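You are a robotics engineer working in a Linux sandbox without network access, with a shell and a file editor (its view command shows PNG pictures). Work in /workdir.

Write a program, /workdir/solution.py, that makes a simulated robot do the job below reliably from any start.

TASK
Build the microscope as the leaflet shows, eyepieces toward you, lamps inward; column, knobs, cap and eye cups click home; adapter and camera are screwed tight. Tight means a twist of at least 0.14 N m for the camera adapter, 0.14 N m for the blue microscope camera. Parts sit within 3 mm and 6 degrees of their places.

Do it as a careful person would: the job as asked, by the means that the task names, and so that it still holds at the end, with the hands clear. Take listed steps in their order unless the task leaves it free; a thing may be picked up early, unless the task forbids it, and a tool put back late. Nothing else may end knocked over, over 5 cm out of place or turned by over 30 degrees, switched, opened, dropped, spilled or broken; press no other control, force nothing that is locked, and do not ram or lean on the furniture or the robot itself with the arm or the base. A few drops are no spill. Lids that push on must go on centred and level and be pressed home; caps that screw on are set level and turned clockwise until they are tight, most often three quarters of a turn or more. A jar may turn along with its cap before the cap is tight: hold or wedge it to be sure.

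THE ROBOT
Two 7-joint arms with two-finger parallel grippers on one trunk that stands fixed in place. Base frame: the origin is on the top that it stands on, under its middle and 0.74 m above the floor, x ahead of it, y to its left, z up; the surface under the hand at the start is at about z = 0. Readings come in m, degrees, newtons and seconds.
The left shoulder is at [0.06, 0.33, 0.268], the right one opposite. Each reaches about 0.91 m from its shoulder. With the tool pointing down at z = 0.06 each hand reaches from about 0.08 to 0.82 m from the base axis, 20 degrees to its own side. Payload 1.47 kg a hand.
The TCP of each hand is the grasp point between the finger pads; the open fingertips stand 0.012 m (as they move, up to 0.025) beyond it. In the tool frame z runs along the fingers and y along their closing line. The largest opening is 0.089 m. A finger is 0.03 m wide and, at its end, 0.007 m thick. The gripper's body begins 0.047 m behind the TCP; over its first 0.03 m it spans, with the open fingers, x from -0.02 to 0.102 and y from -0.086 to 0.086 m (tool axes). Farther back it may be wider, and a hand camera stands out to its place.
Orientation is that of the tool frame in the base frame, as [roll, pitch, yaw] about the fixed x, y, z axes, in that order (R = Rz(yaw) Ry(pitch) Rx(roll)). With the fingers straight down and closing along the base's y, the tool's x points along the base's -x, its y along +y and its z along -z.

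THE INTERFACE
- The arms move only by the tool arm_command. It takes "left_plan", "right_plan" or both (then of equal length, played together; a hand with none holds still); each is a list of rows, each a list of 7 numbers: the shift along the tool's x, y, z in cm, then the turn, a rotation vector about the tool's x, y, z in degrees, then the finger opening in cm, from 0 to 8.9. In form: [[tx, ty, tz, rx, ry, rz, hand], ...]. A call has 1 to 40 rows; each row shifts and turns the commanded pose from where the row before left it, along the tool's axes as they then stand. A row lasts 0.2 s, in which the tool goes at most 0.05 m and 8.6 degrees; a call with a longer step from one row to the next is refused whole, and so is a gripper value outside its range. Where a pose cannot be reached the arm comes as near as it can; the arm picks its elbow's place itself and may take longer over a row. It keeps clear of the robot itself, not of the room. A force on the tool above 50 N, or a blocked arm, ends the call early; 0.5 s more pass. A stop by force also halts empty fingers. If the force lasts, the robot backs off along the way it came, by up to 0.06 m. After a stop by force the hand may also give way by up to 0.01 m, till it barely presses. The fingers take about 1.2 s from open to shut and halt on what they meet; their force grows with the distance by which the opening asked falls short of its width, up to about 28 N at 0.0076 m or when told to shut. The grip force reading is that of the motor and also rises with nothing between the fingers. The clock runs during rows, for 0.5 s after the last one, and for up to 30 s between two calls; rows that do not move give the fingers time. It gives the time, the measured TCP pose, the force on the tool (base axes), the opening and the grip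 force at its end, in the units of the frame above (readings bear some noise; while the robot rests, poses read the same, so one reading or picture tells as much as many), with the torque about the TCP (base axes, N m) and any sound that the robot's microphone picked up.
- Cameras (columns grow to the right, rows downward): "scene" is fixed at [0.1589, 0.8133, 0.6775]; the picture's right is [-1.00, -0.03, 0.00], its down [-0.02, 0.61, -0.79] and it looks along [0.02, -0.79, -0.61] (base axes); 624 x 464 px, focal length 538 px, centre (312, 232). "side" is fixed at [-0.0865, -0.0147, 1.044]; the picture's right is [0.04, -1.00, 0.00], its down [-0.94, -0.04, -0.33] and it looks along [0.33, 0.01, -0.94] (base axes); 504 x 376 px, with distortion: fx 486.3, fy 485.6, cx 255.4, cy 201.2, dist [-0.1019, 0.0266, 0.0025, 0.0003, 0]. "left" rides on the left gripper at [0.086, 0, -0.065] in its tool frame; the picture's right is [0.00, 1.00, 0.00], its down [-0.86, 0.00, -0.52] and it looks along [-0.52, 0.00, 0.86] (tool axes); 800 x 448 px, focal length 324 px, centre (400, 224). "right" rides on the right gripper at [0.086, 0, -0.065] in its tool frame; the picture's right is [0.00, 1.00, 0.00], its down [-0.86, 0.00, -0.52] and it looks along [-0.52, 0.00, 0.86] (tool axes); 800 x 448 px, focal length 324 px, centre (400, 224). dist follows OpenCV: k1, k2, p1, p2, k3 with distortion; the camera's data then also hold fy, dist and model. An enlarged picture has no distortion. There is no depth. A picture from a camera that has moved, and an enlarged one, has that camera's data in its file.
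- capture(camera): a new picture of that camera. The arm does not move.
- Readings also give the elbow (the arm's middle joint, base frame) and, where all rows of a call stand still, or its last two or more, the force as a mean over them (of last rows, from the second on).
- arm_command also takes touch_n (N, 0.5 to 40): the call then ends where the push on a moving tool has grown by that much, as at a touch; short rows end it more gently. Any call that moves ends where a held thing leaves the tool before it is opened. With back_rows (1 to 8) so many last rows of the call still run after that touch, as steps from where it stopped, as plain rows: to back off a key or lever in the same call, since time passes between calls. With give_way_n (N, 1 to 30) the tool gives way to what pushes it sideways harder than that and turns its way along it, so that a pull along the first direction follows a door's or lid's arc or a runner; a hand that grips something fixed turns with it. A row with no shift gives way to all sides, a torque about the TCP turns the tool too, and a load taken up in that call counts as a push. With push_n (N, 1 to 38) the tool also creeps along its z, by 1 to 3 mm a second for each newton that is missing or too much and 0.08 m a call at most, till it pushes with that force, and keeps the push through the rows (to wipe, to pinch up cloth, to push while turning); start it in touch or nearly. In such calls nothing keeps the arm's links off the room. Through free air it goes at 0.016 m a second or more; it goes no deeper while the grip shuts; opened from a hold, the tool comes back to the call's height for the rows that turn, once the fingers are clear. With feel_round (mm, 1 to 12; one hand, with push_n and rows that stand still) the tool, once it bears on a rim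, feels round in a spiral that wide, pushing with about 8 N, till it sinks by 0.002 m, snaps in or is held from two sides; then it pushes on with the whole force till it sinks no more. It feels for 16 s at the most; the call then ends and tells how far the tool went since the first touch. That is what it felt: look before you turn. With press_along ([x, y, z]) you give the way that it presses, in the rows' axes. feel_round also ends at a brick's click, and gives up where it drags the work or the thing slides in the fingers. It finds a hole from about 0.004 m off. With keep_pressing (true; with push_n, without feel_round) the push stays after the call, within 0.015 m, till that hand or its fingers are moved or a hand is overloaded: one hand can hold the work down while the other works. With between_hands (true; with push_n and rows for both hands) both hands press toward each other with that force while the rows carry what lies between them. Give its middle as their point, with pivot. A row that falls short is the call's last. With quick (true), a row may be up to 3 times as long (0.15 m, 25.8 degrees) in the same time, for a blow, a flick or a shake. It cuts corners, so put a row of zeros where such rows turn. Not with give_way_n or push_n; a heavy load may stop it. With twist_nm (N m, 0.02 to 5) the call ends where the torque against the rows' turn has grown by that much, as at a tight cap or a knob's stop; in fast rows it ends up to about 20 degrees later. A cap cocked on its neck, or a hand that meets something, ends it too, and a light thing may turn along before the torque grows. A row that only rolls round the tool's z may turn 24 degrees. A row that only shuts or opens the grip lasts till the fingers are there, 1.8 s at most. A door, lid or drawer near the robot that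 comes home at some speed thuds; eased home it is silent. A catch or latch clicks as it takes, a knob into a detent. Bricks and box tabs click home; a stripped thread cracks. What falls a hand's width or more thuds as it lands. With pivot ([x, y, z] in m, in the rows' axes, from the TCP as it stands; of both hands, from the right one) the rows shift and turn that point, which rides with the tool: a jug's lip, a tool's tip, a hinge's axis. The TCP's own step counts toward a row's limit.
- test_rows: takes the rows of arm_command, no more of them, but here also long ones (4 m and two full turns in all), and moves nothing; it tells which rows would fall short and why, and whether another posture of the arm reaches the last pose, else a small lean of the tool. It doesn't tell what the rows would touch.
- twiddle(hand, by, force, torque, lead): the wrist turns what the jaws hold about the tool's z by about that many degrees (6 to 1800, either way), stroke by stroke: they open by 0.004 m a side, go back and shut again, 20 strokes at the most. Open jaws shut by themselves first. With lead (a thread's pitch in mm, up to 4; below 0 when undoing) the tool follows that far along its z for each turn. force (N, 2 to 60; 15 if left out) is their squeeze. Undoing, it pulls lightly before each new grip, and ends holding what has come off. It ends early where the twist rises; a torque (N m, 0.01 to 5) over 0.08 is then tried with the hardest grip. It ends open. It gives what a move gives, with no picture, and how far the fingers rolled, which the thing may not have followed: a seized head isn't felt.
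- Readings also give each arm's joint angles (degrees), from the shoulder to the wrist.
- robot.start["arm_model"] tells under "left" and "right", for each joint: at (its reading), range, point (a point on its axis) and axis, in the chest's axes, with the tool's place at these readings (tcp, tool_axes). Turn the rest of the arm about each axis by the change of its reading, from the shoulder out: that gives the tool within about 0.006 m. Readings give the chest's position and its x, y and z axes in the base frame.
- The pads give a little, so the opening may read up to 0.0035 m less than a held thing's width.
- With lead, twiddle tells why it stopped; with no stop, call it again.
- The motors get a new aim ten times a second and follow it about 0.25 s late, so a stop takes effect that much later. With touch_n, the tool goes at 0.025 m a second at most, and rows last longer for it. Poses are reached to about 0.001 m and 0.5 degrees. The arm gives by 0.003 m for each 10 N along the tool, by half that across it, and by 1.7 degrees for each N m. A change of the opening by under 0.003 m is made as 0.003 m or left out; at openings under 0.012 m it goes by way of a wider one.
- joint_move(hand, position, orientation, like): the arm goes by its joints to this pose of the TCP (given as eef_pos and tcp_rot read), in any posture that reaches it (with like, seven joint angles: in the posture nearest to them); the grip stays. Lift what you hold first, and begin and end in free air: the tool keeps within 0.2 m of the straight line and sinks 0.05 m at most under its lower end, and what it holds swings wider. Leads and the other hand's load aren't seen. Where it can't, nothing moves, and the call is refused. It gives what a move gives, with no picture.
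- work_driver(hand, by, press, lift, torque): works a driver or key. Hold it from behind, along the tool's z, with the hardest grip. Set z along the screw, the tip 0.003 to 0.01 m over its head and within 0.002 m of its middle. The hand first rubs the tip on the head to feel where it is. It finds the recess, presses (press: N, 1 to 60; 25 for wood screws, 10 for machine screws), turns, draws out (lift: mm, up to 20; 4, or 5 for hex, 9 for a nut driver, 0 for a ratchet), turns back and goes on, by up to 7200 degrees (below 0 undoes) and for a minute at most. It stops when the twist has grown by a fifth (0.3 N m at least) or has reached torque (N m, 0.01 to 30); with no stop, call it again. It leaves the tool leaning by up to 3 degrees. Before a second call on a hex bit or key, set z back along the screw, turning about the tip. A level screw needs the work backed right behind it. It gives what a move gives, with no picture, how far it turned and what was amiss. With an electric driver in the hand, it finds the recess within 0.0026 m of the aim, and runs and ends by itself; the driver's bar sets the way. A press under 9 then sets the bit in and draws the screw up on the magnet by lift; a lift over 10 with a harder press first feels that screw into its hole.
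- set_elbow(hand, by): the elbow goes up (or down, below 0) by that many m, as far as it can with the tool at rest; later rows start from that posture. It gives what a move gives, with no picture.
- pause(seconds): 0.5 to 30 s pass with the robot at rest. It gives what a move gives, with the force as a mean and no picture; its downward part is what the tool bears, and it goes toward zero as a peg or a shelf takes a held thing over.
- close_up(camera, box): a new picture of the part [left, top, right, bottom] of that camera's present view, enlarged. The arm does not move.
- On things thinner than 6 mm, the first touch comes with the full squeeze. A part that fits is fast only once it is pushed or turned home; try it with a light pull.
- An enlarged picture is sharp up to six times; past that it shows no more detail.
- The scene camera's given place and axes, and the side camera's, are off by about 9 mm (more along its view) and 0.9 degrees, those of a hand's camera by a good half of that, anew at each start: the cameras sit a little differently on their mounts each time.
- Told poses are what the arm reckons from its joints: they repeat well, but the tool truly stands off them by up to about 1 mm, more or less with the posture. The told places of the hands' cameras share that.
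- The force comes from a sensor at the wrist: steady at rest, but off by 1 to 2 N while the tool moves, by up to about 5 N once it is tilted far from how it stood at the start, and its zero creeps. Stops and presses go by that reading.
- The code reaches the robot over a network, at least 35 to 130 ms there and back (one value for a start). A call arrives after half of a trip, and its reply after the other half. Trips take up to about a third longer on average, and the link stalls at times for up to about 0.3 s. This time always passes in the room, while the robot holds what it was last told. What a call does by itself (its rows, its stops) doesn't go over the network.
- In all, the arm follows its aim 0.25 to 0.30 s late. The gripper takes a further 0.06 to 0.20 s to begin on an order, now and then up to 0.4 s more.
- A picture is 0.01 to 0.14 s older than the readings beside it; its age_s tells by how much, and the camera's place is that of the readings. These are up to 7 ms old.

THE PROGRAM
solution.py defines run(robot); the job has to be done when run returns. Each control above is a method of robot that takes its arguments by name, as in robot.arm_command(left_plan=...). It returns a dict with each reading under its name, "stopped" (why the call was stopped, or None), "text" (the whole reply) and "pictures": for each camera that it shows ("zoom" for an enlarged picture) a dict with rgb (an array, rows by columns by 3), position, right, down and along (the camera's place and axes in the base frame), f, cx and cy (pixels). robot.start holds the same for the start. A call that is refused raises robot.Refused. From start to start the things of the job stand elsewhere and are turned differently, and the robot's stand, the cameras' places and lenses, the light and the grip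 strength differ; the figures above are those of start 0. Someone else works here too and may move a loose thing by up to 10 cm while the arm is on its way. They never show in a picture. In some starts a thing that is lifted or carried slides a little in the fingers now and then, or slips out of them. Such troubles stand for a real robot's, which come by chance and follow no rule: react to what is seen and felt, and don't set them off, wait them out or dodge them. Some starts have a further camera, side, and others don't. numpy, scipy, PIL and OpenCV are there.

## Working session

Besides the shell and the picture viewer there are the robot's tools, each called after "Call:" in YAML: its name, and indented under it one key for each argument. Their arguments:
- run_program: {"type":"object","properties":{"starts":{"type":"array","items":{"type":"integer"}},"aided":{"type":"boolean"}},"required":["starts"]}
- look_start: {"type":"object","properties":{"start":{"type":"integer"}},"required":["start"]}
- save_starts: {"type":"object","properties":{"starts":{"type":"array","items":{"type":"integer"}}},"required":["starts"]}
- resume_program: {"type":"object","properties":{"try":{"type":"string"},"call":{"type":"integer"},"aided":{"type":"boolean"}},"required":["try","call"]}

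Start 0 reads:
clock: 0.0
left_eef_pos: [0.3907, 0.0286, 0.3361]
left_tcp_rot: [180.0, 0.0, -180.0]
left_contact_force: [0.0, 0.0, 0.0]
left_moment: [0.0, 0.0, 0.0]
left_gripper_width: 0.0889
left_finger_force: 0.1
left_joint angles: [31.6, -6.3, 10.1, 106.1, 1.1, 80.1, -138.6]
left_elbow: [0.071, 0.312, 0.565]
right_eef_pos: [0.4039, -0.3173, 0.2931]
right_tcp_rot: [179.8, 0.0, -180.0]
right_contact_force: [0.0, 0.0, 0.0]
right_moment: [0.0, 0.0, 0.0]
right_gripper_width: 0.0889
right_finger_force: 0.1
right_joint angles: [-50.4, -36.8, 40.1, 130.2, 23.2, 80.5, 159.5]
right_elbow: [-0.0051, -0.198, 0.527]
chest position: [-0.0, -0.0001, 0.2681]
chest axes: [[1.0, 0.0, 0.0], [0.0, 1.0, 0.0], [0.0, 0.0, 1.0]]
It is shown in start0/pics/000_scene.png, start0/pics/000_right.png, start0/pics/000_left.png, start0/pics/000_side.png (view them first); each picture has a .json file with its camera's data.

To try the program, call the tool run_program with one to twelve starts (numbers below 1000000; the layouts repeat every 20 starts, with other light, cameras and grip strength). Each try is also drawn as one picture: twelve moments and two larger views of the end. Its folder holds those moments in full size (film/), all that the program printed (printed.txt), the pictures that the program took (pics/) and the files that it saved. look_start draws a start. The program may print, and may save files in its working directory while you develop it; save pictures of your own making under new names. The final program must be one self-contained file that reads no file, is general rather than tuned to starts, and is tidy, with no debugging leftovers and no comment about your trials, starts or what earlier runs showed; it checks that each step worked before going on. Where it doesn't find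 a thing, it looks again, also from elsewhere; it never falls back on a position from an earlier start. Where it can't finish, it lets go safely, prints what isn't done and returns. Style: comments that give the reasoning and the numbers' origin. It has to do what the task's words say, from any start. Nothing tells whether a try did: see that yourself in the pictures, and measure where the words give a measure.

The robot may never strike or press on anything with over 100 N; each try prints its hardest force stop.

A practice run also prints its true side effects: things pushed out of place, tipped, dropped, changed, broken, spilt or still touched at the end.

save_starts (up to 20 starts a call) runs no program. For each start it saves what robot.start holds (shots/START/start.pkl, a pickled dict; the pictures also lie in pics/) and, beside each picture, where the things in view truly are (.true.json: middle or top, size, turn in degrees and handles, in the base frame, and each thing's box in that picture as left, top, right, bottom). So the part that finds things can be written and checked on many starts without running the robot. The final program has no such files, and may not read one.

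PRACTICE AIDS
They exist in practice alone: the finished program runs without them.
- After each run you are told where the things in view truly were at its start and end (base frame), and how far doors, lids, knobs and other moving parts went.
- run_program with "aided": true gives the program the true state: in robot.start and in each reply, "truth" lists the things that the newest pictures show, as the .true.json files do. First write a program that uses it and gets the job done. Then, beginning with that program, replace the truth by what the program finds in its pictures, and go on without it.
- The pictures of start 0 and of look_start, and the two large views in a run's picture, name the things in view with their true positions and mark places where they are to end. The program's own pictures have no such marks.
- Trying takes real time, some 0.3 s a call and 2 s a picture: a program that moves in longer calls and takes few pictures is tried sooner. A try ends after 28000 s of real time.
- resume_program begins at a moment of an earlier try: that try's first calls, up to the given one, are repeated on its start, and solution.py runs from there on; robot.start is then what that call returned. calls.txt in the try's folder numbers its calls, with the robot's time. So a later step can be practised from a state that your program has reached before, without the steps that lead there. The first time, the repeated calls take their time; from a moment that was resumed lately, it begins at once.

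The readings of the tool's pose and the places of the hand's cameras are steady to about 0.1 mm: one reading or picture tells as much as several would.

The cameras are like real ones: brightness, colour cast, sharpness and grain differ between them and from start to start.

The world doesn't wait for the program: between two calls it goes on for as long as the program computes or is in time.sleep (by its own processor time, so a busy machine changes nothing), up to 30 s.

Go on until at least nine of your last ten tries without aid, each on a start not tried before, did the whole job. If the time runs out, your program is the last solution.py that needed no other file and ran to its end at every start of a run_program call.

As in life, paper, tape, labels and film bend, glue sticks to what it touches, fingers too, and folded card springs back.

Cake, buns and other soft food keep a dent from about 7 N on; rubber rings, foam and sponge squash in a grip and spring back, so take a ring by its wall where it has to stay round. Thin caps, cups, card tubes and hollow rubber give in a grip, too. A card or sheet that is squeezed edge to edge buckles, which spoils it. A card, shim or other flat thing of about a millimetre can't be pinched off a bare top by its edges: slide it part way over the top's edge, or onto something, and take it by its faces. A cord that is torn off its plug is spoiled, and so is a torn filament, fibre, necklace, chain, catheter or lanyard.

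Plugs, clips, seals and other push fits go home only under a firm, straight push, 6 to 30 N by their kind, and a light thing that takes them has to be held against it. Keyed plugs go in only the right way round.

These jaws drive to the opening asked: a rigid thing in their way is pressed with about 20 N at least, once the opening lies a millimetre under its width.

```bash
cd /workdir; ls -laR . | head -50; cat start0/pics/*.json | head -200
```

```text
.:
total 16
drwxr-xr-x  4 agent agent 4096 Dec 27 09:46 .
drwxr-xr-x 22 root  root  4096 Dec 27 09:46 ..
drwxr-xr-x  2 agent agent 4096 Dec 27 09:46 pics
drwxr-xr-x  3 agent agent 4096 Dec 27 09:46 start0

./pics:
total 8
drwxr-xr-x 2 agent agent 4096 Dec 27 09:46 .
drwxr-xr-x 4 agent agent 4096 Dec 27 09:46 ..

./start0:
total 12
drwxr-xr-x 3 agent agent 4096 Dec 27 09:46 .
drwxr-xr-x 4 agent agent 4096 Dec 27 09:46 ..
drwxr-xr-x 2 agent agent 4096 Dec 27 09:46 pics

./start0/pics:
total 1876
drwxr-xr-x 2 agent agent   4096 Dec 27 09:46 .
drwxr-xr-x 3 agent agent   4096 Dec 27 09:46 ..
-rw-r--r-- 1 agent agent    197 Jan  1  1970 000_left.json
-rw-r--r-- 1 agent agent 595863 Jan  1  1970 000_left.png
-rw-r--r-- 1 agent agent    194 Jan  1  1970 000_right.json
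-rw-r--r-- 1 agent agent 555620 Jan  1  1970 000_right.png
-rw-r--r-- 1 agent agent    199 Jan  1  1970 000_scene.json
-rw-r--r-- 1 agent agent 476984 Jan  1  1970 000_scene.png
-rw-r--r-- 1 agent agent    273 Jan  1  1970 000_side.json
-rw-r--r-- 1 agent agent 261467 Jan  1  1970 000_side.png
{"position": [0.3045, 0.0286, 0.4006], "right": [-0.0001, 1.0, -0.0022], "down": [0.8557, 0.0012, 0.5174], "along": [0.5174, -0.0018, -0.8557], "f": 324.3, "cx": 400.0, "cy": 224.0, "age_s": 0.039}{"position": [0.3183, -0.3168, 0.3586], "right": [0.0003, 1.0, 0.0016], "down": [0.8561, -0.0011, 0.517], "along": [0.517, 0.0013, -0.8561], "f": 324.3, "cx": 400.0, "cy": 224.0, "age_s": 0.041}{"position": [0.1589, 0.8133, 0.6775], "right": [-0.9997, -0.0255, 0.0], "down": [-0.0156, 0.6143, -0.7889], "along": [0.0201, -0.7887, -0.6145], "f": 537.8, "cx": 312.0, "cy": 232.0, "age_s": 0.034}{"position": [-0.0865, -0.0147, 1.044], "right": [0.0444, -0.999, 0.0], "down": [-0.944, -0.042, -0.3273], "along": [0.327, 0.0145, -0.9449], "f": 486.3, "cx": 255.4, "cy": 201.2, "fy": 485.6, "dist": [-0.1019, 0.0266, 0.0025, 0.0003, 0], "model": "radial", "age_s": 0.046}
```

View /workdir/start0/pics/000_scene.png

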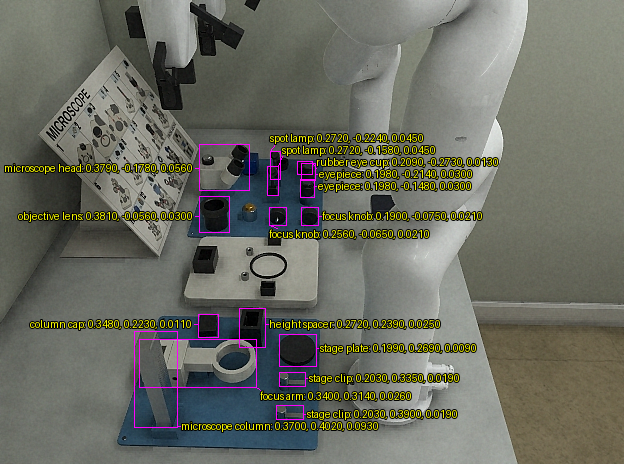

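View /workdir/start0/pics/000_right.png

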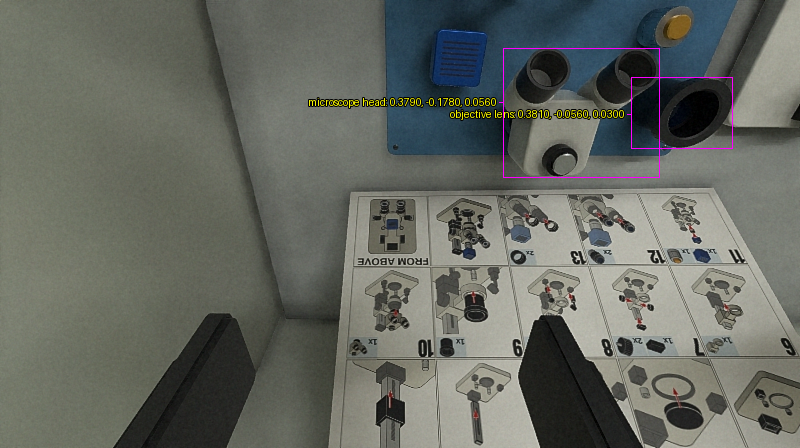

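View /workdir/start0/pics/000_left.png

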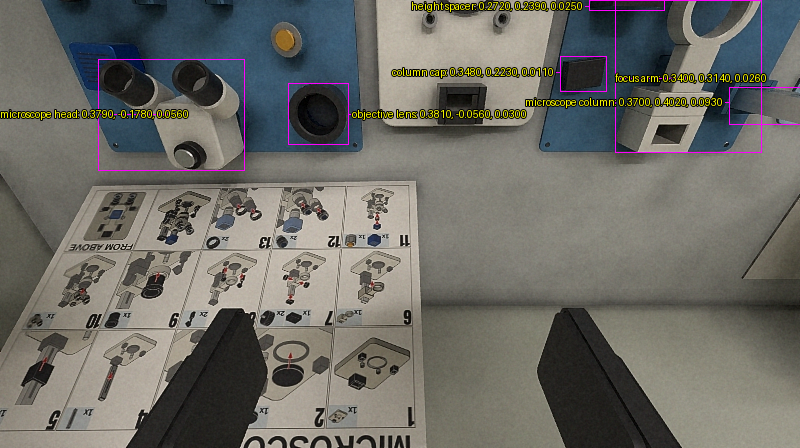

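View /workdir/start0/pics/000_side.png

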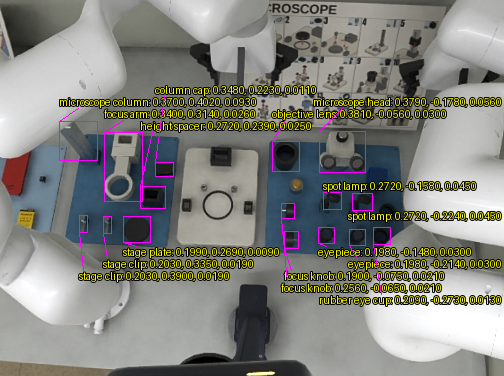

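Call:
save_starts:
  starts: [0,1,2,3,4,5,6,7,8,9,10,11,12,13,14,15,16,17,18,19]

```text
shots/0: start.pkl, pics/000_scene.true.json, pics/000_right.true.json, pics/000_left.true.json, pics/000_side.true.json
shots/1: start.pkl, pics/000_scene.true.json, pics/000_right.true.json, pics/000_left.true.json, pics/000_side.true.json
shots/2: start.pkl, pics/000_scene.true.json, pics/000_right.true.json, pics/000_left.true.json, pics/000_side.true.json
shots/3: start.pkl, pics/000_scene.true.json, pics/000_right.true.json, pics/000_left.true.json, pics/000_side.true.json
shots/4: start.pkl, pics/000_scene.true.json, pics/000_right.true.json, pics/000_left.true.json, pics/000_side.true.json
shots/5: start.pkl, pics/000_scene.true.json, pics/000_right.true.json, pics/000_left.true.json, pics/000_side.true.json
shots/6: start.pkl, pics/000_scene.true.json, pics/000_right.true.json, pics/000_left.true.json, pics/000_side.true.json
shots/7: start.pkl, pics/000_scene.true.json, pics/000_right.true.json, pics/000_left.true.json, pics/000_side.true.json
shots/8: start.pkl, pics/000_scene.true.json, pics/000_right.true.json, pics/000_left.true.json, pics/000_side.true.json
shots/9: start.pkl, pics/000_scene.true.json, pics/000_right.true.json, pics/000_left.true.json, pics/000_side.true.json
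shots/10: start.pkl, pics/000_scene.true.json, pics/000_right.true.json, pics/000_left.true.json, pics/000_side.true.json
shots/11: start.pkl, pics/000_scene.true.json, pics/000_right.true.json, pics/000_left.true.json, pics/000_side.true.json
shots/12: start.pkl, pics/000_scene.true.json, pics/000_right.true.json, pics/000_left.true.json, pics/000_side.true.json
shots/13: start.pkl, pics/000_scene.true.json, pics/000_right.true.json, pics/000_left.true.json, pics/000_side.true.json
shots/14: start.pkl, pics/000_scene.true.json, pics/000_right.true.json, pics/000_left.true.json, pics/000_side.true.json
shots/15: start.pkl, pics/000_scene.true.json, pics/000_right.true.json, pics/000_left.true.json, pics/000_side.true.json
shots/16: start.pkl, pics/000_scene.true.json, pics/000_right.true.json, pics/000_left.true.json, pics/000_side.true.json
shots/17: start.pkl, pics/000_scene.true.json, pics/000_right.true.json, pics/000_left.true.json, pics/000_side.true.json
shots/18: start.pkl, pics/000_scene.true.json, pics/000_right.true.json, pics/000_left.true.json, pics/000_side.true.json
shots/19: start.pkl, pics/000_scene.true.json, pics/000_right.true.json, pics/000_left.true.json, pics/000_side.true.json
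```

```bash
cd /workdir; ls -R shots | head -40; nproc; free -g; python3 -c "import sys,numpy,scipy,cv2,PIL;print(sys.version,numpy.__version__,scipy.__version__,cv2.__version__,PIL.__version__)"; pip list 2>/dev/null
```

```text
shots:
0
1
10
11
12
13
14
15
16
17
18
19
2
3
4
5
6
7
8
9

shots/0:
pics
start.pkl

shots/0/pics:
000_left.json
000_left.png
000_left.true.json
000_right.json
000_right.png
000_right.true.json
000_scene.json
000_scene.png
000_scene.true.json
000_side.json
000_side.png
000_side.true.json

2
               total        used        free      shared  buff/cache   available
Mem:               3           0           3           0           0           3
Swap:              0           0           0
3.13.15 (main, Aug  5 2026, 12:25:43) [GCC 15.3.0] 2.3.5 1.16.1 4.12.0 12.3.0
```

```bash
cd /workdir; cat shots/0/pics/000_side.true.json; echo; cat shots/0/pics/000_scene.true.json; echo; python3 -c "
import pickle
d=pickle.load(open('shots/0/start.pkl','rb'))
for k,v in d.items():
    if k=='pictures':
        for c,p in v.items(): print(c,{a:(b if a!='rgb' else b.shape) for a,b in p.items()})
    else: print(k,repr(v))
"
```

```text
{"time_s": 0.0, "things": [{"name": "stage plate", "centre": [0.199, 0.269, 0.009], "size": [0.058, 0.058, 0.01], "yaw": -99.0, "tilt": 0, "foot_top_z": [0.004, 0.014], "box": [123, 216, 150, 242]}, {"name": "stage clip", "centre": [0.203, 0.335, 0.019], "size": [0.013, 0.036, 0.025], "yaw": -90.0, "tilt": 0, "foot_top_z": [0.006, 0.031], "box": [103, 216, 111, 233]}, {"name": "stage clip", "centre": [0.203, 0.39, 0.019], "size": [0.013, 0.036, 0.025], "yaw": -90.0, "tilt": 0, "foot_top_z": [0.006, 0.031], "box": [79, 215, 87, 232]}, {"name": "spot lamp", "centre": [0.272, -0.158, 0.045], "size": [0.031, 0.02, 0.082], "yaw":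 -90.0, "tilt": 1, "foot_top_z": [0.004, 0.086], "box": [323, 192, 341, 209]}, {"name": "spot lamp", "centre": [0.272, -0.224, 0.045], "size": [0.031, 0.02, 0.082], "yaw": -90.0, "tilt": 1, "foot_top_z": [0.004, 0.086], "box": [352, 193, 372, 210]}, {"name": "height spacer", "centre": [0.272, 0.239, 0.025], "size": [0.044, 0.034, 0.042], "yaw": -91.0, "tilt": 0, "foot_top_z": [0.004, 0.046], "box": [140, 186, 165, 208]}, {"name": "focus arm", "centre": [0.34, 0.314, 0.026], "size": [0.064, 0.164, 0.044], "yaw": -90.0, "tilt": 0, "foot_top_z": [0.004, 0.048], "box": [104, 132, 142, 201]}, {"name": "objective lens", "centre": [0.381, -0.056, 0.03], "size": [0.058, 0.058, 0.052], "yaw": -87.0, "tilt": 0, "foot_top_z": [0.004, 0.056], "box": [272, 141, 299, 171]}, {"name": "microscope head", "centre": [0.379, -0.178, 0.056], "size": [0.096, 0.102, 0.101], "yaw": -90.0, "tilt": 0, "foot_top_z": [0.006, 0.107], "box": [319, 131, 365, 172]}, {"name": "eyepiece", "centre": [0.198, -0.148, 0.03], "size": [0.03, 0.03, 0.049], "yaw": -90.0, "tilt": 0, "foot_top_z": [0.005, 0.054], "box": [318, 227, 334, 243]}, {"name": "eyepiece", "centre": [0.198, -0.214, 0.03], "size": [0.03, 0.03, 0.049], "yaw": -90.0, "tilt": 0, "foot_top_z": [0.005, 0.054], "box": [349, 229, 365, 245]}, {"name": "microscope column", "centre": [0.37, 0.402, 0.093], "size": [0.03, 0.02, 0.178], "yaw": -90.0, "tilt": 0, "foot_top_z": [0.004, 0.182], "box": [59, 121, 97, 160]}, {"name": "focus knob", "centre": [0.19, -0.075, 0.021], "size": [0.034, 0.034, 0.028], "yaw": 0.0, "tilt": 90, "foot_top_z": [0.001, 0.041], "box": [284, 231, 298, 248]}, {"name": "focus knob", "centre": [0.256, -0.065, 0.021], "size": [0.034, 0.034, 0.028], "yaw": 0.0, "tilt": 90, "foot_top_z": [0.001, 0.041], "box": [281, 203, 294, 218]},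 {"name": "column cap", "centre": [0.348, 0.223, 0.011], "size": [0.038, 0.028, 0.014], "yaw": -83.0, "tilt": 0, "foot_top_z": [0.004, 0.018], "box": [155, 162, 173, 176]}, {"name": "rubber eye cup", "centre": [0.209, -0.273, 0.013], "size": [0.036, 0.036, 0.018], "yaw": -88.0, "tilt": 0, "foot_top_z": [0.004, 0.022], "box": [373, 227, 390, 244]}]}
{"time_s": 0.0, "things": [{"name": "stage plate", "centre": [0.199, 0.269, 0.009], "size": [0.058, 0.058, 0.01], "yaw": -99.0, "tilt": 0, "foot_top_z": [0.004, 0.014], "box": [279, 334, 316, 366]}, {"name": "stage clip", "centre": [0.203, 0.335, 0.019], "size": [0.013, 0.036, 0.025], "yaw": -90.0, "tilt": 0, "foot_top_z": [0.006, 0.031], "box": [279, 372, 305, 386]}, {"name": "stage clip", "centre": [0.203, 0.39, 0.019], "size": [0.013, 0.036, 0.025], "yaw": -90.0, "tilt": 0, "foot_top_z": [0.006, 0.031], "box": [276, 405, 303, 419]}, {"name": "spot lamp", "centre": [0.272, -0.158, 0.045], "size": [0.031, 0.02, 0.082], "yaw": -90.0, "tilt": 1, "foot_top_z": [0.004, 0.086], "box": [267, 166, 278, 195]}, {"name": "spot lamp", "centre": [0.272, -0.224, 0.045], "size": [0.031, 0.02, 0.082], "yaw": -90.0, "tilt": 1, "foot_top_z": [0.004, 0.086], "box": [270, 151, 280, 179]}, {"name": "height spacer", "centre": [0.272, 0.239, 0.025], "size": [0.044, 0.034, 0.042], "yaw": -91.0, "tilt": 0, "foot_top_z": [0.004, 0.046], "box": [239, 308, 265, 347]}, {"name": "focus arm", "centre": [0.34, 0.314, 0.026], "size": [0.064, 0.164, 0.044], "yaw": -90.0, "tilt": 0, "foot_top_z": [0.004, 0.048], "box": [139, 339, 256, 387]}, {"name": "objective lens", "centre": [0.381, -0.056, 0.03], "size": [0.058, 0.058, 0.052], "yaw": -87.0, "tilt": 0, "foot_top_z": [0.004, 0.056], "box": [199, 196, 229, 232]}, {"name": "microscope head", "centre": [0.379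, -0.178, 0.056], "size": [0.096, 0.102, 0.101], "yaw": -90.0, "tilt": 0, "foot_top_z": [0.006, 0.107], "box": [199, 144, 249, 190]}, {"name": "eyepiece", "centre": [0.198, -0.148, 0.03], "size": [0.03, 0.03, 0.049], "yaw": -90.0, "tilt": 0, "foot_top_z": [0.005, 0.054], "box": [300, 179, 314, 197]}, {"name": "eyepiece", "centre": [0.198, -0.214, 0.03], "size": [0.03, 0.03, 0.049], "yaw": -90.0, "tilt": 0, "foot_top_z": [0.005, 0.054], "box": [301, 163, 315, 180]}, {"name": "microscope column", "centre": [0.37, 0.402, 0.093], "size": [0.03, 0.02, 0.178], "yaw": -90.0, "tilt": 0, "foot_top_z": [0.004, 0.182], "box": [134, 331, 177, 427]}, {"name": "focus knob", "centre": [0.19, -0.075, 0.021], "size": [0.034, 0.034, 0.028], "yaw": 0.0, "tilt": 90, "foot_top_z": [0.001, 0.041], "box": [301, 207, 318, 225]}, {"name": "focus knob", "centre": [0.256, -0.065, 0.021], "size": [0.034, 0.034, 0.028], "yaw": 0.0, "tilt": 90, "foot_top_z": [0.001, 0.041], "box": [269, 207, 286, 225]}, {"name": "column cap", "centre": [0.348, 0.223, 0.011], "size": [0.038, 0.028, 0.014], "yaw": -83.0, "tilt": 0, "foot_top_z": [0.004, 0.018], "box": [198, 314, 218, 337]}, {"name": "rubber eye cup", "centre": [0.209, -0.273, 0.013], "size": [0.036, 0.036, 0.018], "yaw": -88.0, "tilt": 0, "foot_top_z": [0.004, 0.022], "box": [297, 161, 312, 174]}]}
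stopped None
text 'clock: 0.0\nleft_eef_pos: [0.3907, 0.0286, 0.3361]\nleft_tcp_rot: [180.0, 0.0, -180.0]\nleft_contact_force: [0.0, 0.0, 0.0]\nleft_moment: [0.0, 0.0, 0.0]\nleft_gripper_width: 0.0889\nleft_finger_force: 0.1\nleft_joint angles: [31.6, -6.3, 10.1, 106.1, 1.1, 80.1, -138.6]\nleft_elbow: [0.071, 0.312, 0.565]\nright_eef_pos: [0.4039, -0.3173, 0.2931]\nright_tcp_rot: [179.8, 0.0, -180.0]\nright_contact_force: [0.0, 0.0, 0.0]\nright_moment: [0.0, 0.0, 0.0]\nright_gripper_width: 0.0889\nright_finger_force: 0.1\nright_joint angles: [-50.4, -36.8, 40.1, 130.2, 23.2, 80.5, 159.5]\nright_elbow: [-0.0051, -0.198, 0.527]\nchest position: [-0.0, -0.0001, 0.2681]\nchest axes: [[1.0, 0.0, 0.0], [0.0, 1.0, 0.0], [0.0, 0.0, 1.0]]'
clock 0.0
left_eef_pos [0.3907, 0.0286, 0.3361]
left_tcp_rot [180.0, 0.0, -180.0]
left_contact_force [0.0, 0.0, 0.0]
left_moment [0.0, 0.0, 0.0]
left_gripper_width 0.0889
left_finger_force 0.1
left_joint angles [31.6, -6.3, 10.1, 106.1, 1.1, 80.1, -138.6]
left_elbow [0.071, 0.312, 0.565]
right_eef_pos [0.4039, -0.3173, 0.2931]
right_tcp_rot [179.8, 0.0, -180.0]
right_contact_force [0.0, 0.0, 0.0]
right_moment [0.0, 0.0, 0.0]
right_gripper_width 0.0889
right_finger_force 0.1
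right_joint angles [-50.4, -36.8, 40.1, 130.2, 23.2, 80.5, 159.5]
right_elbow [-0.0051, -0.198, 0.527]
chest position [-0.0, -0.0001, 0.2681]
chest axes [[1.0, 0.0, 0.0], [0.0, 1.0, 0.0], [0.0, 0.0, 1.0]]
scene {'position': array([0.1589, 0.8133, 0.6775]), 'right': array([-0.9997, -0.0255,  0.    ]), 'down': array([-0.0156,  0.6143, -0.7889]), 'along': array([ 0.0201, -0.7887, -0.6145]), 'f': 537.8, 'cx': 312.0, 'cy': 232.0, 'age_s': 0.034, 'rgb': (464, 624, 3)}
right {'position': array([ 0.3183, -0.3168,  0.3586]), 'right': array([3.0e-04, 1.0e+00, 1.6e-03]), 'down': array([ 0.8561, -0.0011,  0.517 ]), 'along': array([ 0.517 ,  0.0013, -0.8561]), 'f': 324.3, 'cx': 400.0, 'cy': 224.0, 'age_s': 0.041, 'rgb': (448, 800, 3)}
left {'position': array([0.3045, 0.0286, 0.4006]), 'right': array([-1.0e-04,  1.0e+00, -2.2e-03]), 'down': array([0.8557, 0.0012, 0.5174]), 'along': array([ 0.5174, -0.0018, -0.8557]), 'f': 324.3, 'cx': 400.0, 'cy': 224.0, 'age_s': 0.039, 'rgb': (448, 800, 3)}
side {'position': array([-0.0865, -0.0147,  1.044 ]), 'right': array([ 0.0444, -0.999 ,  0.    ]), 'down': array([-0.944 , -0.042 , -0.3273]), 'along': array([ 0.327 ,  0.0145, -0.9449]), 'f': 486.3, 'cx': 255.4, 'cy': 201.2, 'fy': 485.6, 'dist': array([-0.1019,  0.0266,  0.0025,  0.0003,  0.    ]), 'model': 'radial', 'age_s': 0.046, 'rgb': (376, 504, 3)}
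arm_model {'left': {'at': [31.56, -6.31, 10.14, 106.06, 1.12, 80.12, -138.55], 'range': [[-175.0, 175.0], [-116.0, 118.0], [-175.0, 175.0], [-3.0, 181.0], [-175.0, 175.0], [-95.0, 178.0], [-175.0, 175.0]], 'point': [[0.06, 0.33, 0.0], [0.06, 0.33, 0.0], [0.0326, 0.3469, 0.2913], [0.0715, 0.3121, 0.2969], [0.3334, 0.0789, 0.3147], [0.3334, 0.0789, 0.3147], [0.3904, 0.0285, 0.2178]], 'axis': [[0.0, 0.0, -1.0], [0.5233, 0.8521, 0.0], [0.0937, -0.0575, -0.9939], [0.6642, 0.7473, 0.0193], [-0.7386, 0.6521, 0.171], [0.6618, 0.7496, 0.0002], [-0.0006, 0.0003, 1.0]], 'slides': [False, False, False, False, False, False, False], 'tcp': [0.3905, 0.0285, 0.068], 'tool_axes': [[-1.0, -0.0001, -0.0006], [-0.0001, 1.0, -0.0003], [0.0006, -0.0003, -1.0]]}, 'right': {'at': [-50.35, -36.81, 40.08, 130.21, 23.23, 80.45, 159.55], 'range': [[-175.0, 175.0], [-116.0, 118.0], [-175.0, 175.0], [-3.0, 181.0], [-175.0, 175.0], [-95.0, 178.0], [-175.0, 175.0]], 'point': [[0.06, -0.33, 0.0], [0.06, -0.33, 0.0], [-0.052, -0.1948, 0.2346], [-0.0055, -0.198, 0.2587], [0.3327, -0.2917, 0.2719], [0.3327, -0.2917, 0.2719], [0.4039, -0.3179, 0.1748]], 'axis': [[0.0, 0.0, 1.0], [0.77, 0.6381, 0.0], [-0.3823, 0.4614, 0.8006], [0.2602, 0.8851, -0.3858], [0.9239, -0.3443, -0.1668], [0.3497, 0.9369, 0.0034], [0.0003, 0.0035, -1.0]], 'slides': [False, False, False, False, False, False, False], 'tcp': [0.404, -0.3174, 0.025], 'tool_axes': [[-1.0, 0.0002, -0.0003], [0.0002, 1.0, 0.0035], [0.0003, 0.0035, -1.0]]}}
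```

```bash
cd /workdir; cat > tmp_list.py <<'E'
import json,glob,collections
import numpy as np
for s in range(20):
    th={}
    for f in glob.glob(f'shots/{s}/pics/*.true.json'):
        for t in json.load(open(f))['things']:
            th[(t['name'],tuple(t['centre']))]=t
    print('--- start',s, len(glob.glob(f'shots/{s}/pics/*.true.json')))
    if s<4:
      for k in sorted(th): t=th[k]; print('  ',t['name'],t['centre'],t['size'],t['yaw'],t['tilt'],t['foot_top_z'],{a:b for a,b in t.items() if a not in('name','centre','size','yaw','tilt','foot_top_z','box')})
E
python3 tmp_list.py
python3 -c "
from PIL import Image
ims=[Image.open(f'shots/{s}/pics/000_side.png') for s in range(20)]
W,H=ims[0].size
for k in range(2):
    m=Image.new('RGB',(W*4,H*3))
    for i in range(10): m.paste(ims[k*10+i].resize((W,H)),((i%4)*W,(i//4)*H))
    m.save(f'pics/side_{k}.png')
print([i.size for i in ims])
"
```

```text
--- start 0 4
   column cap [0.348, 0.223, 0.011] [0.038, 0.028, 0.014] -83.0 0 [0.004, 0.018] {}
   eyepiece [0.198, -0.214, 0.03] [0.03, 0.03, 0.049] -90.0 0 [0.005, 0.054] {}
   eyepiece [0.198, -0.148, 0.03] [0.03, 0.03, 0.049] -90.0 0 [0.005, 0.054] {}
   focus arm [0.34, 0.314, 0.026] [0.064, 0.164, 0.044] -90.0 0 [0.004, 0.048] {}
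   focus knob [0.19, -0.075, 0.021] [0.034, 0.034, 0.028] 0.0 90 [0.001, 0.041] {}
   focus knob [0.256, -0.065, 0.021] [0.034, 0.034, 0.028] 0.0 90 [0.001, 0.041] {}
   height spacer [0.272, 0.239, 0.025] [0.044, 0.034, 0.042] -91.0 0 [0.004, 0.046] {}
   microscope column [0.37, 0.402, 0.093] [0.03, 0.02, 0.178] -90.0 0 [0.004, 0.182] {}
   microscope head [0.379, -0.178, 0.056] [0.096, 0.102, 0.101] -90.0 0 [0.006, 0.107] {}
   objective lens [0.381, -0.056, 0.03] [0.058, 0.058, 0.052] -87.0 0 [0.004, 0.056] {}
   rubber eye cup [0.209, -0.273, 0.013] [0.036, 0.036, 0.018] -88.0 0 [0.004, 0.022] {}
   spot lamp [0.272, -0.224, 0.045] [0.031, 0.02, 0.082] -90.0 1 [0.004, 0.086] {}
   spot lamp [0.272, -0.158, 0.045] [0.031, 0.02, 0.082] -90.0 1 [0.004, 0.086] {}
   stage clip [0.203, 0.335, 0.019] [0.013, 0.036, 0.025] -90.0 0 [0.006, 0.031] {}
   stage clip [0.203, 0.39, 0.019] [0.013, 0.036, 0.025] -90.0 0 [0.006, 0.031] {}
   stage plate [0.199, 0.269, 0.009] [0.058, 0.058, 0.01] -99.0 0 [0.004, 0.014] {}
--- start 1 4
   column cap [0.364, 0.221, 0.011] [0.038, 0.028, 0.014] -92.0 0 [0.004, 0.018] {}
   eyepiece [0.198, -0.214, 0.03] [0.03, 0.03, 0.049] -90.0 0 [0.005, 0.054] {}
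   eyepiece [0.198, -0.148, 0.03] [0.03, 0.03, 0.049] -90.0 0 [0.005, 0.054] {}
   focus arm [0.34, 0.314, 0.026] [0.064, 0.164, 0.044] -90.0 0 [0.004, 0.048] {}
   focus knob [0.19, -0.075, 0.021] [0.034, 0.034, 0.028] 0.0 90 [0.001, 0.041] {}
   focus knob [0.256, -0.065, 0.021] [0.034, 0.034, 0.028] 0.0 90 [0.001, 0.041] {}
   height spacer [0.283, 0.237, 0.025] [0.044, 0.034, 0.042] -74.0 0 [0.004, 0.046] {}
   microscope column [0.37, 0.402, 0.093] [0.03, 0.02, 0.178] -90.0 0 [0.004, 0.182] {}
   microscope head [0.379, -0.178, 0.056] [0.096, 0.102, 0.101] -90.0 0 [0.006, 0.107] {}
   objective lens [0.381, -0.051, 0.03] [0.058, 0.058, 0.052] -90.0 0 [0.004, 0.056] {}
   rubber eye cup [0.217, -0.287, 0.013] [0.036, 0.036, 0.018] -93.0 0 [0.004, 0.022] {}
   spot lamp [0.272, -0.224, 0.045] [0.031, 0.02, 0.082] -90.0 1 [0.004, 0.086] {}
   spot lamp [0.272, -0.158, 0.045] [0.031, 0.02, 0.082] -90.0 1 [0.004, 0.086] {}
   stage clip [0.203, 0.335, 0.019] [0.013, 0.036, 0.025] -90.0 0 [0.006, 0.031] {}
   stage clip [0.203, 0.39, 0.019] [0.013, 0.036, 0.025] -90.0 0 [0.006, 0.031] {}
   stage plate [0.211, 0.248, 0.009] [0.058, 0.058, 0.01] -90.0 0 [0.004, 0.014] {}
--- start 2 4
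   column cap [0.351, 0.241, 0.011] [0.038, 0.028, 0.014] -76.0 0 [0.004, 0.018] {}
   eyepiece [0.198, -0.214, 0.03] [0.03, 0.03, 0.049] -90.0 0 [0.005, 0.054] {}
   eyepiece [0.198, -0.148, 0.03] [0.03, 0.03, 0.049] -90.0 0 [0.005, 0.054] {}
   focus arm [0.34, 0.314, 0.026] [0.064, 0.164, 0.044] -90.0 0 [0.004, 0.048] {}
   focus knob [0.19, -0.075, 0.021] [0.034, 0.034, 0.028] 0.0 90 [0.001, 0.041] {}
   focus knob [0.256, -0.065, 0.021] [0.034, 0.034, 0.028] 0.0 90 [0.001, 0.041] {}
   height spacer [0.268, 0.243, 0.025] [0.044, 0.034, 0.042] -93.0 0 [0.004, 0.046] {}
   microscope column [0.37, 0.402, 0.093] [0.03, 0.02, 0.178] -90.0 0 [0.004, 0.182] {}
   microscope head [0.379, -0.178, 0.056] [0.096, 0.102, 0.101] -90.0 0 [0.006, 0.107] {}
   objective lens [0.387, -0.062, 0.03] [0.058, 0.058, 0.052] -93.0 0 [0.004, 0.056] {}
   rubber eye cup [0.198, -0.292, 0.013] [0.036, 0.036, 0.018] -90.0 0 [0.004, 0.022] {}
   spot lamp [0.272, -0.224, 0.045] [0.031, 0.02, 0.082] -90.0 1 [0.004, 0.086] {}
   spot lamp [0.272, -0.158, 0.045] [0.031, 0.02, 0.082] -90.0 1 [0.004, 0.086] {}
   stage clip [0.203, 0.335, 0.019] [0.013, 0.036, 0.025] -90.0 0 [0.006, 0.031] {}
   stage clip [0.203, 0.39, 0.019] [0.013, 0.036, 0.025] -90.0 0 [0.006, 0.031] {}
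   stage plate [0.205, 0.25, 0.009] [0.058, 0.058, 0.01] -90.0 0 [0.004, 0.014] {}
--- start 3 4
   column cap [0.374, 0.231, 0.011] [0.038, 0.028, 0.014] -101.0 0 [0.004, 0.018] {}
   eyepiece [0.198, -0.214, 0.03] [0.03, 0.03, 0.049] -90.0 0 [0.005, 0.054] {}
   eyepiece [0.198, -0.148, 0.03] [0.03, 0.03, 0.049] -90.0 0 [0.005, 0.054] {}
   focus arm [0.34, 0.314, 0.026] [0.064, 0.164, 0.044] -90.0 0 [0.004, 0.048] {}
   focus knob [0.19, -0.075, 0.021] [0.034, 0.034, 0.028] 0.0 90 [0.001, 0.041] {}
   focus knob [0.256, -0.065, 0.021] [0.034, 0.034, 0.028] 0.0 90 [0.001, 0.041] {}
   height spacer [0.307, 0.234, 0.025] [0.044, 0.034, 0.042] -103.0 0 [0.004, 0.046] {}
   microscope column [0.37, 0.402, 0.093] [0.03, 0.02, 0.178] -90.0 0 [0.004, 0.182] {}
   microscope head [0.379, -0.178, 0.056] [0.096, 0.102, 0.101] -90.0 0 [0.006, 0.107] {}
   objective lens [0.39, -0.073, 0.03] [0.058, 0.058, 0.052] -91.0 0 [0.004, 0.056] {}
   rubber eye cup [0.198, -0.292, 0.013] [0.036, 0.036, 0.018] -90.0 0 [0.004, 0.022] {}
   spot lamp [0.272, -0.224, 0.045] [0.031, 0.02, 0.082] -90.0 1 [0.004, 0.086] {}
   spot lamp [0.272, -0.158, 0.045] [0.031, 0.02, 0.082] -90.0 1 [0.004, 0.086] {}
   stage clip [0.203, 0.335, 0.019] [0.013, 0.036, 0.025] -90.0 0 [0.006, 0.031] {}
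   stage clip [0.203, 0.39, 0.019] [0.013, 0.036, 0.025] -90.0 0 [0.006, 0.031] {}
   stage plate [0.203, 0.263, 0.009] [0.058, 0.058, 0.01] -75.0 0 [0.004, 0.014] {}
--- start 4 4
--- start 5 4
--- start 6 4
--- start 7 4
--- start 8 4
--- start 9 4
--- start 10 4
--- start 11 4
--- start 12 4
--- start 13 4
--- start 14 4
--- start 15 4
--- start 16 4
--- start 17 4
--- start 18 4
--- start 19 4
[(504, 376), (504, 376), (504, 376), (504, 376), (504, 376), (504, 376), (504, 376), (504, 376), (504, 376), (504, 376), (504, 376), (504, 376), (504, 376), (504, 376), (504, 376), (504, 376), (504, 376), (504, 376), (504, 376), (504, 376)]
```

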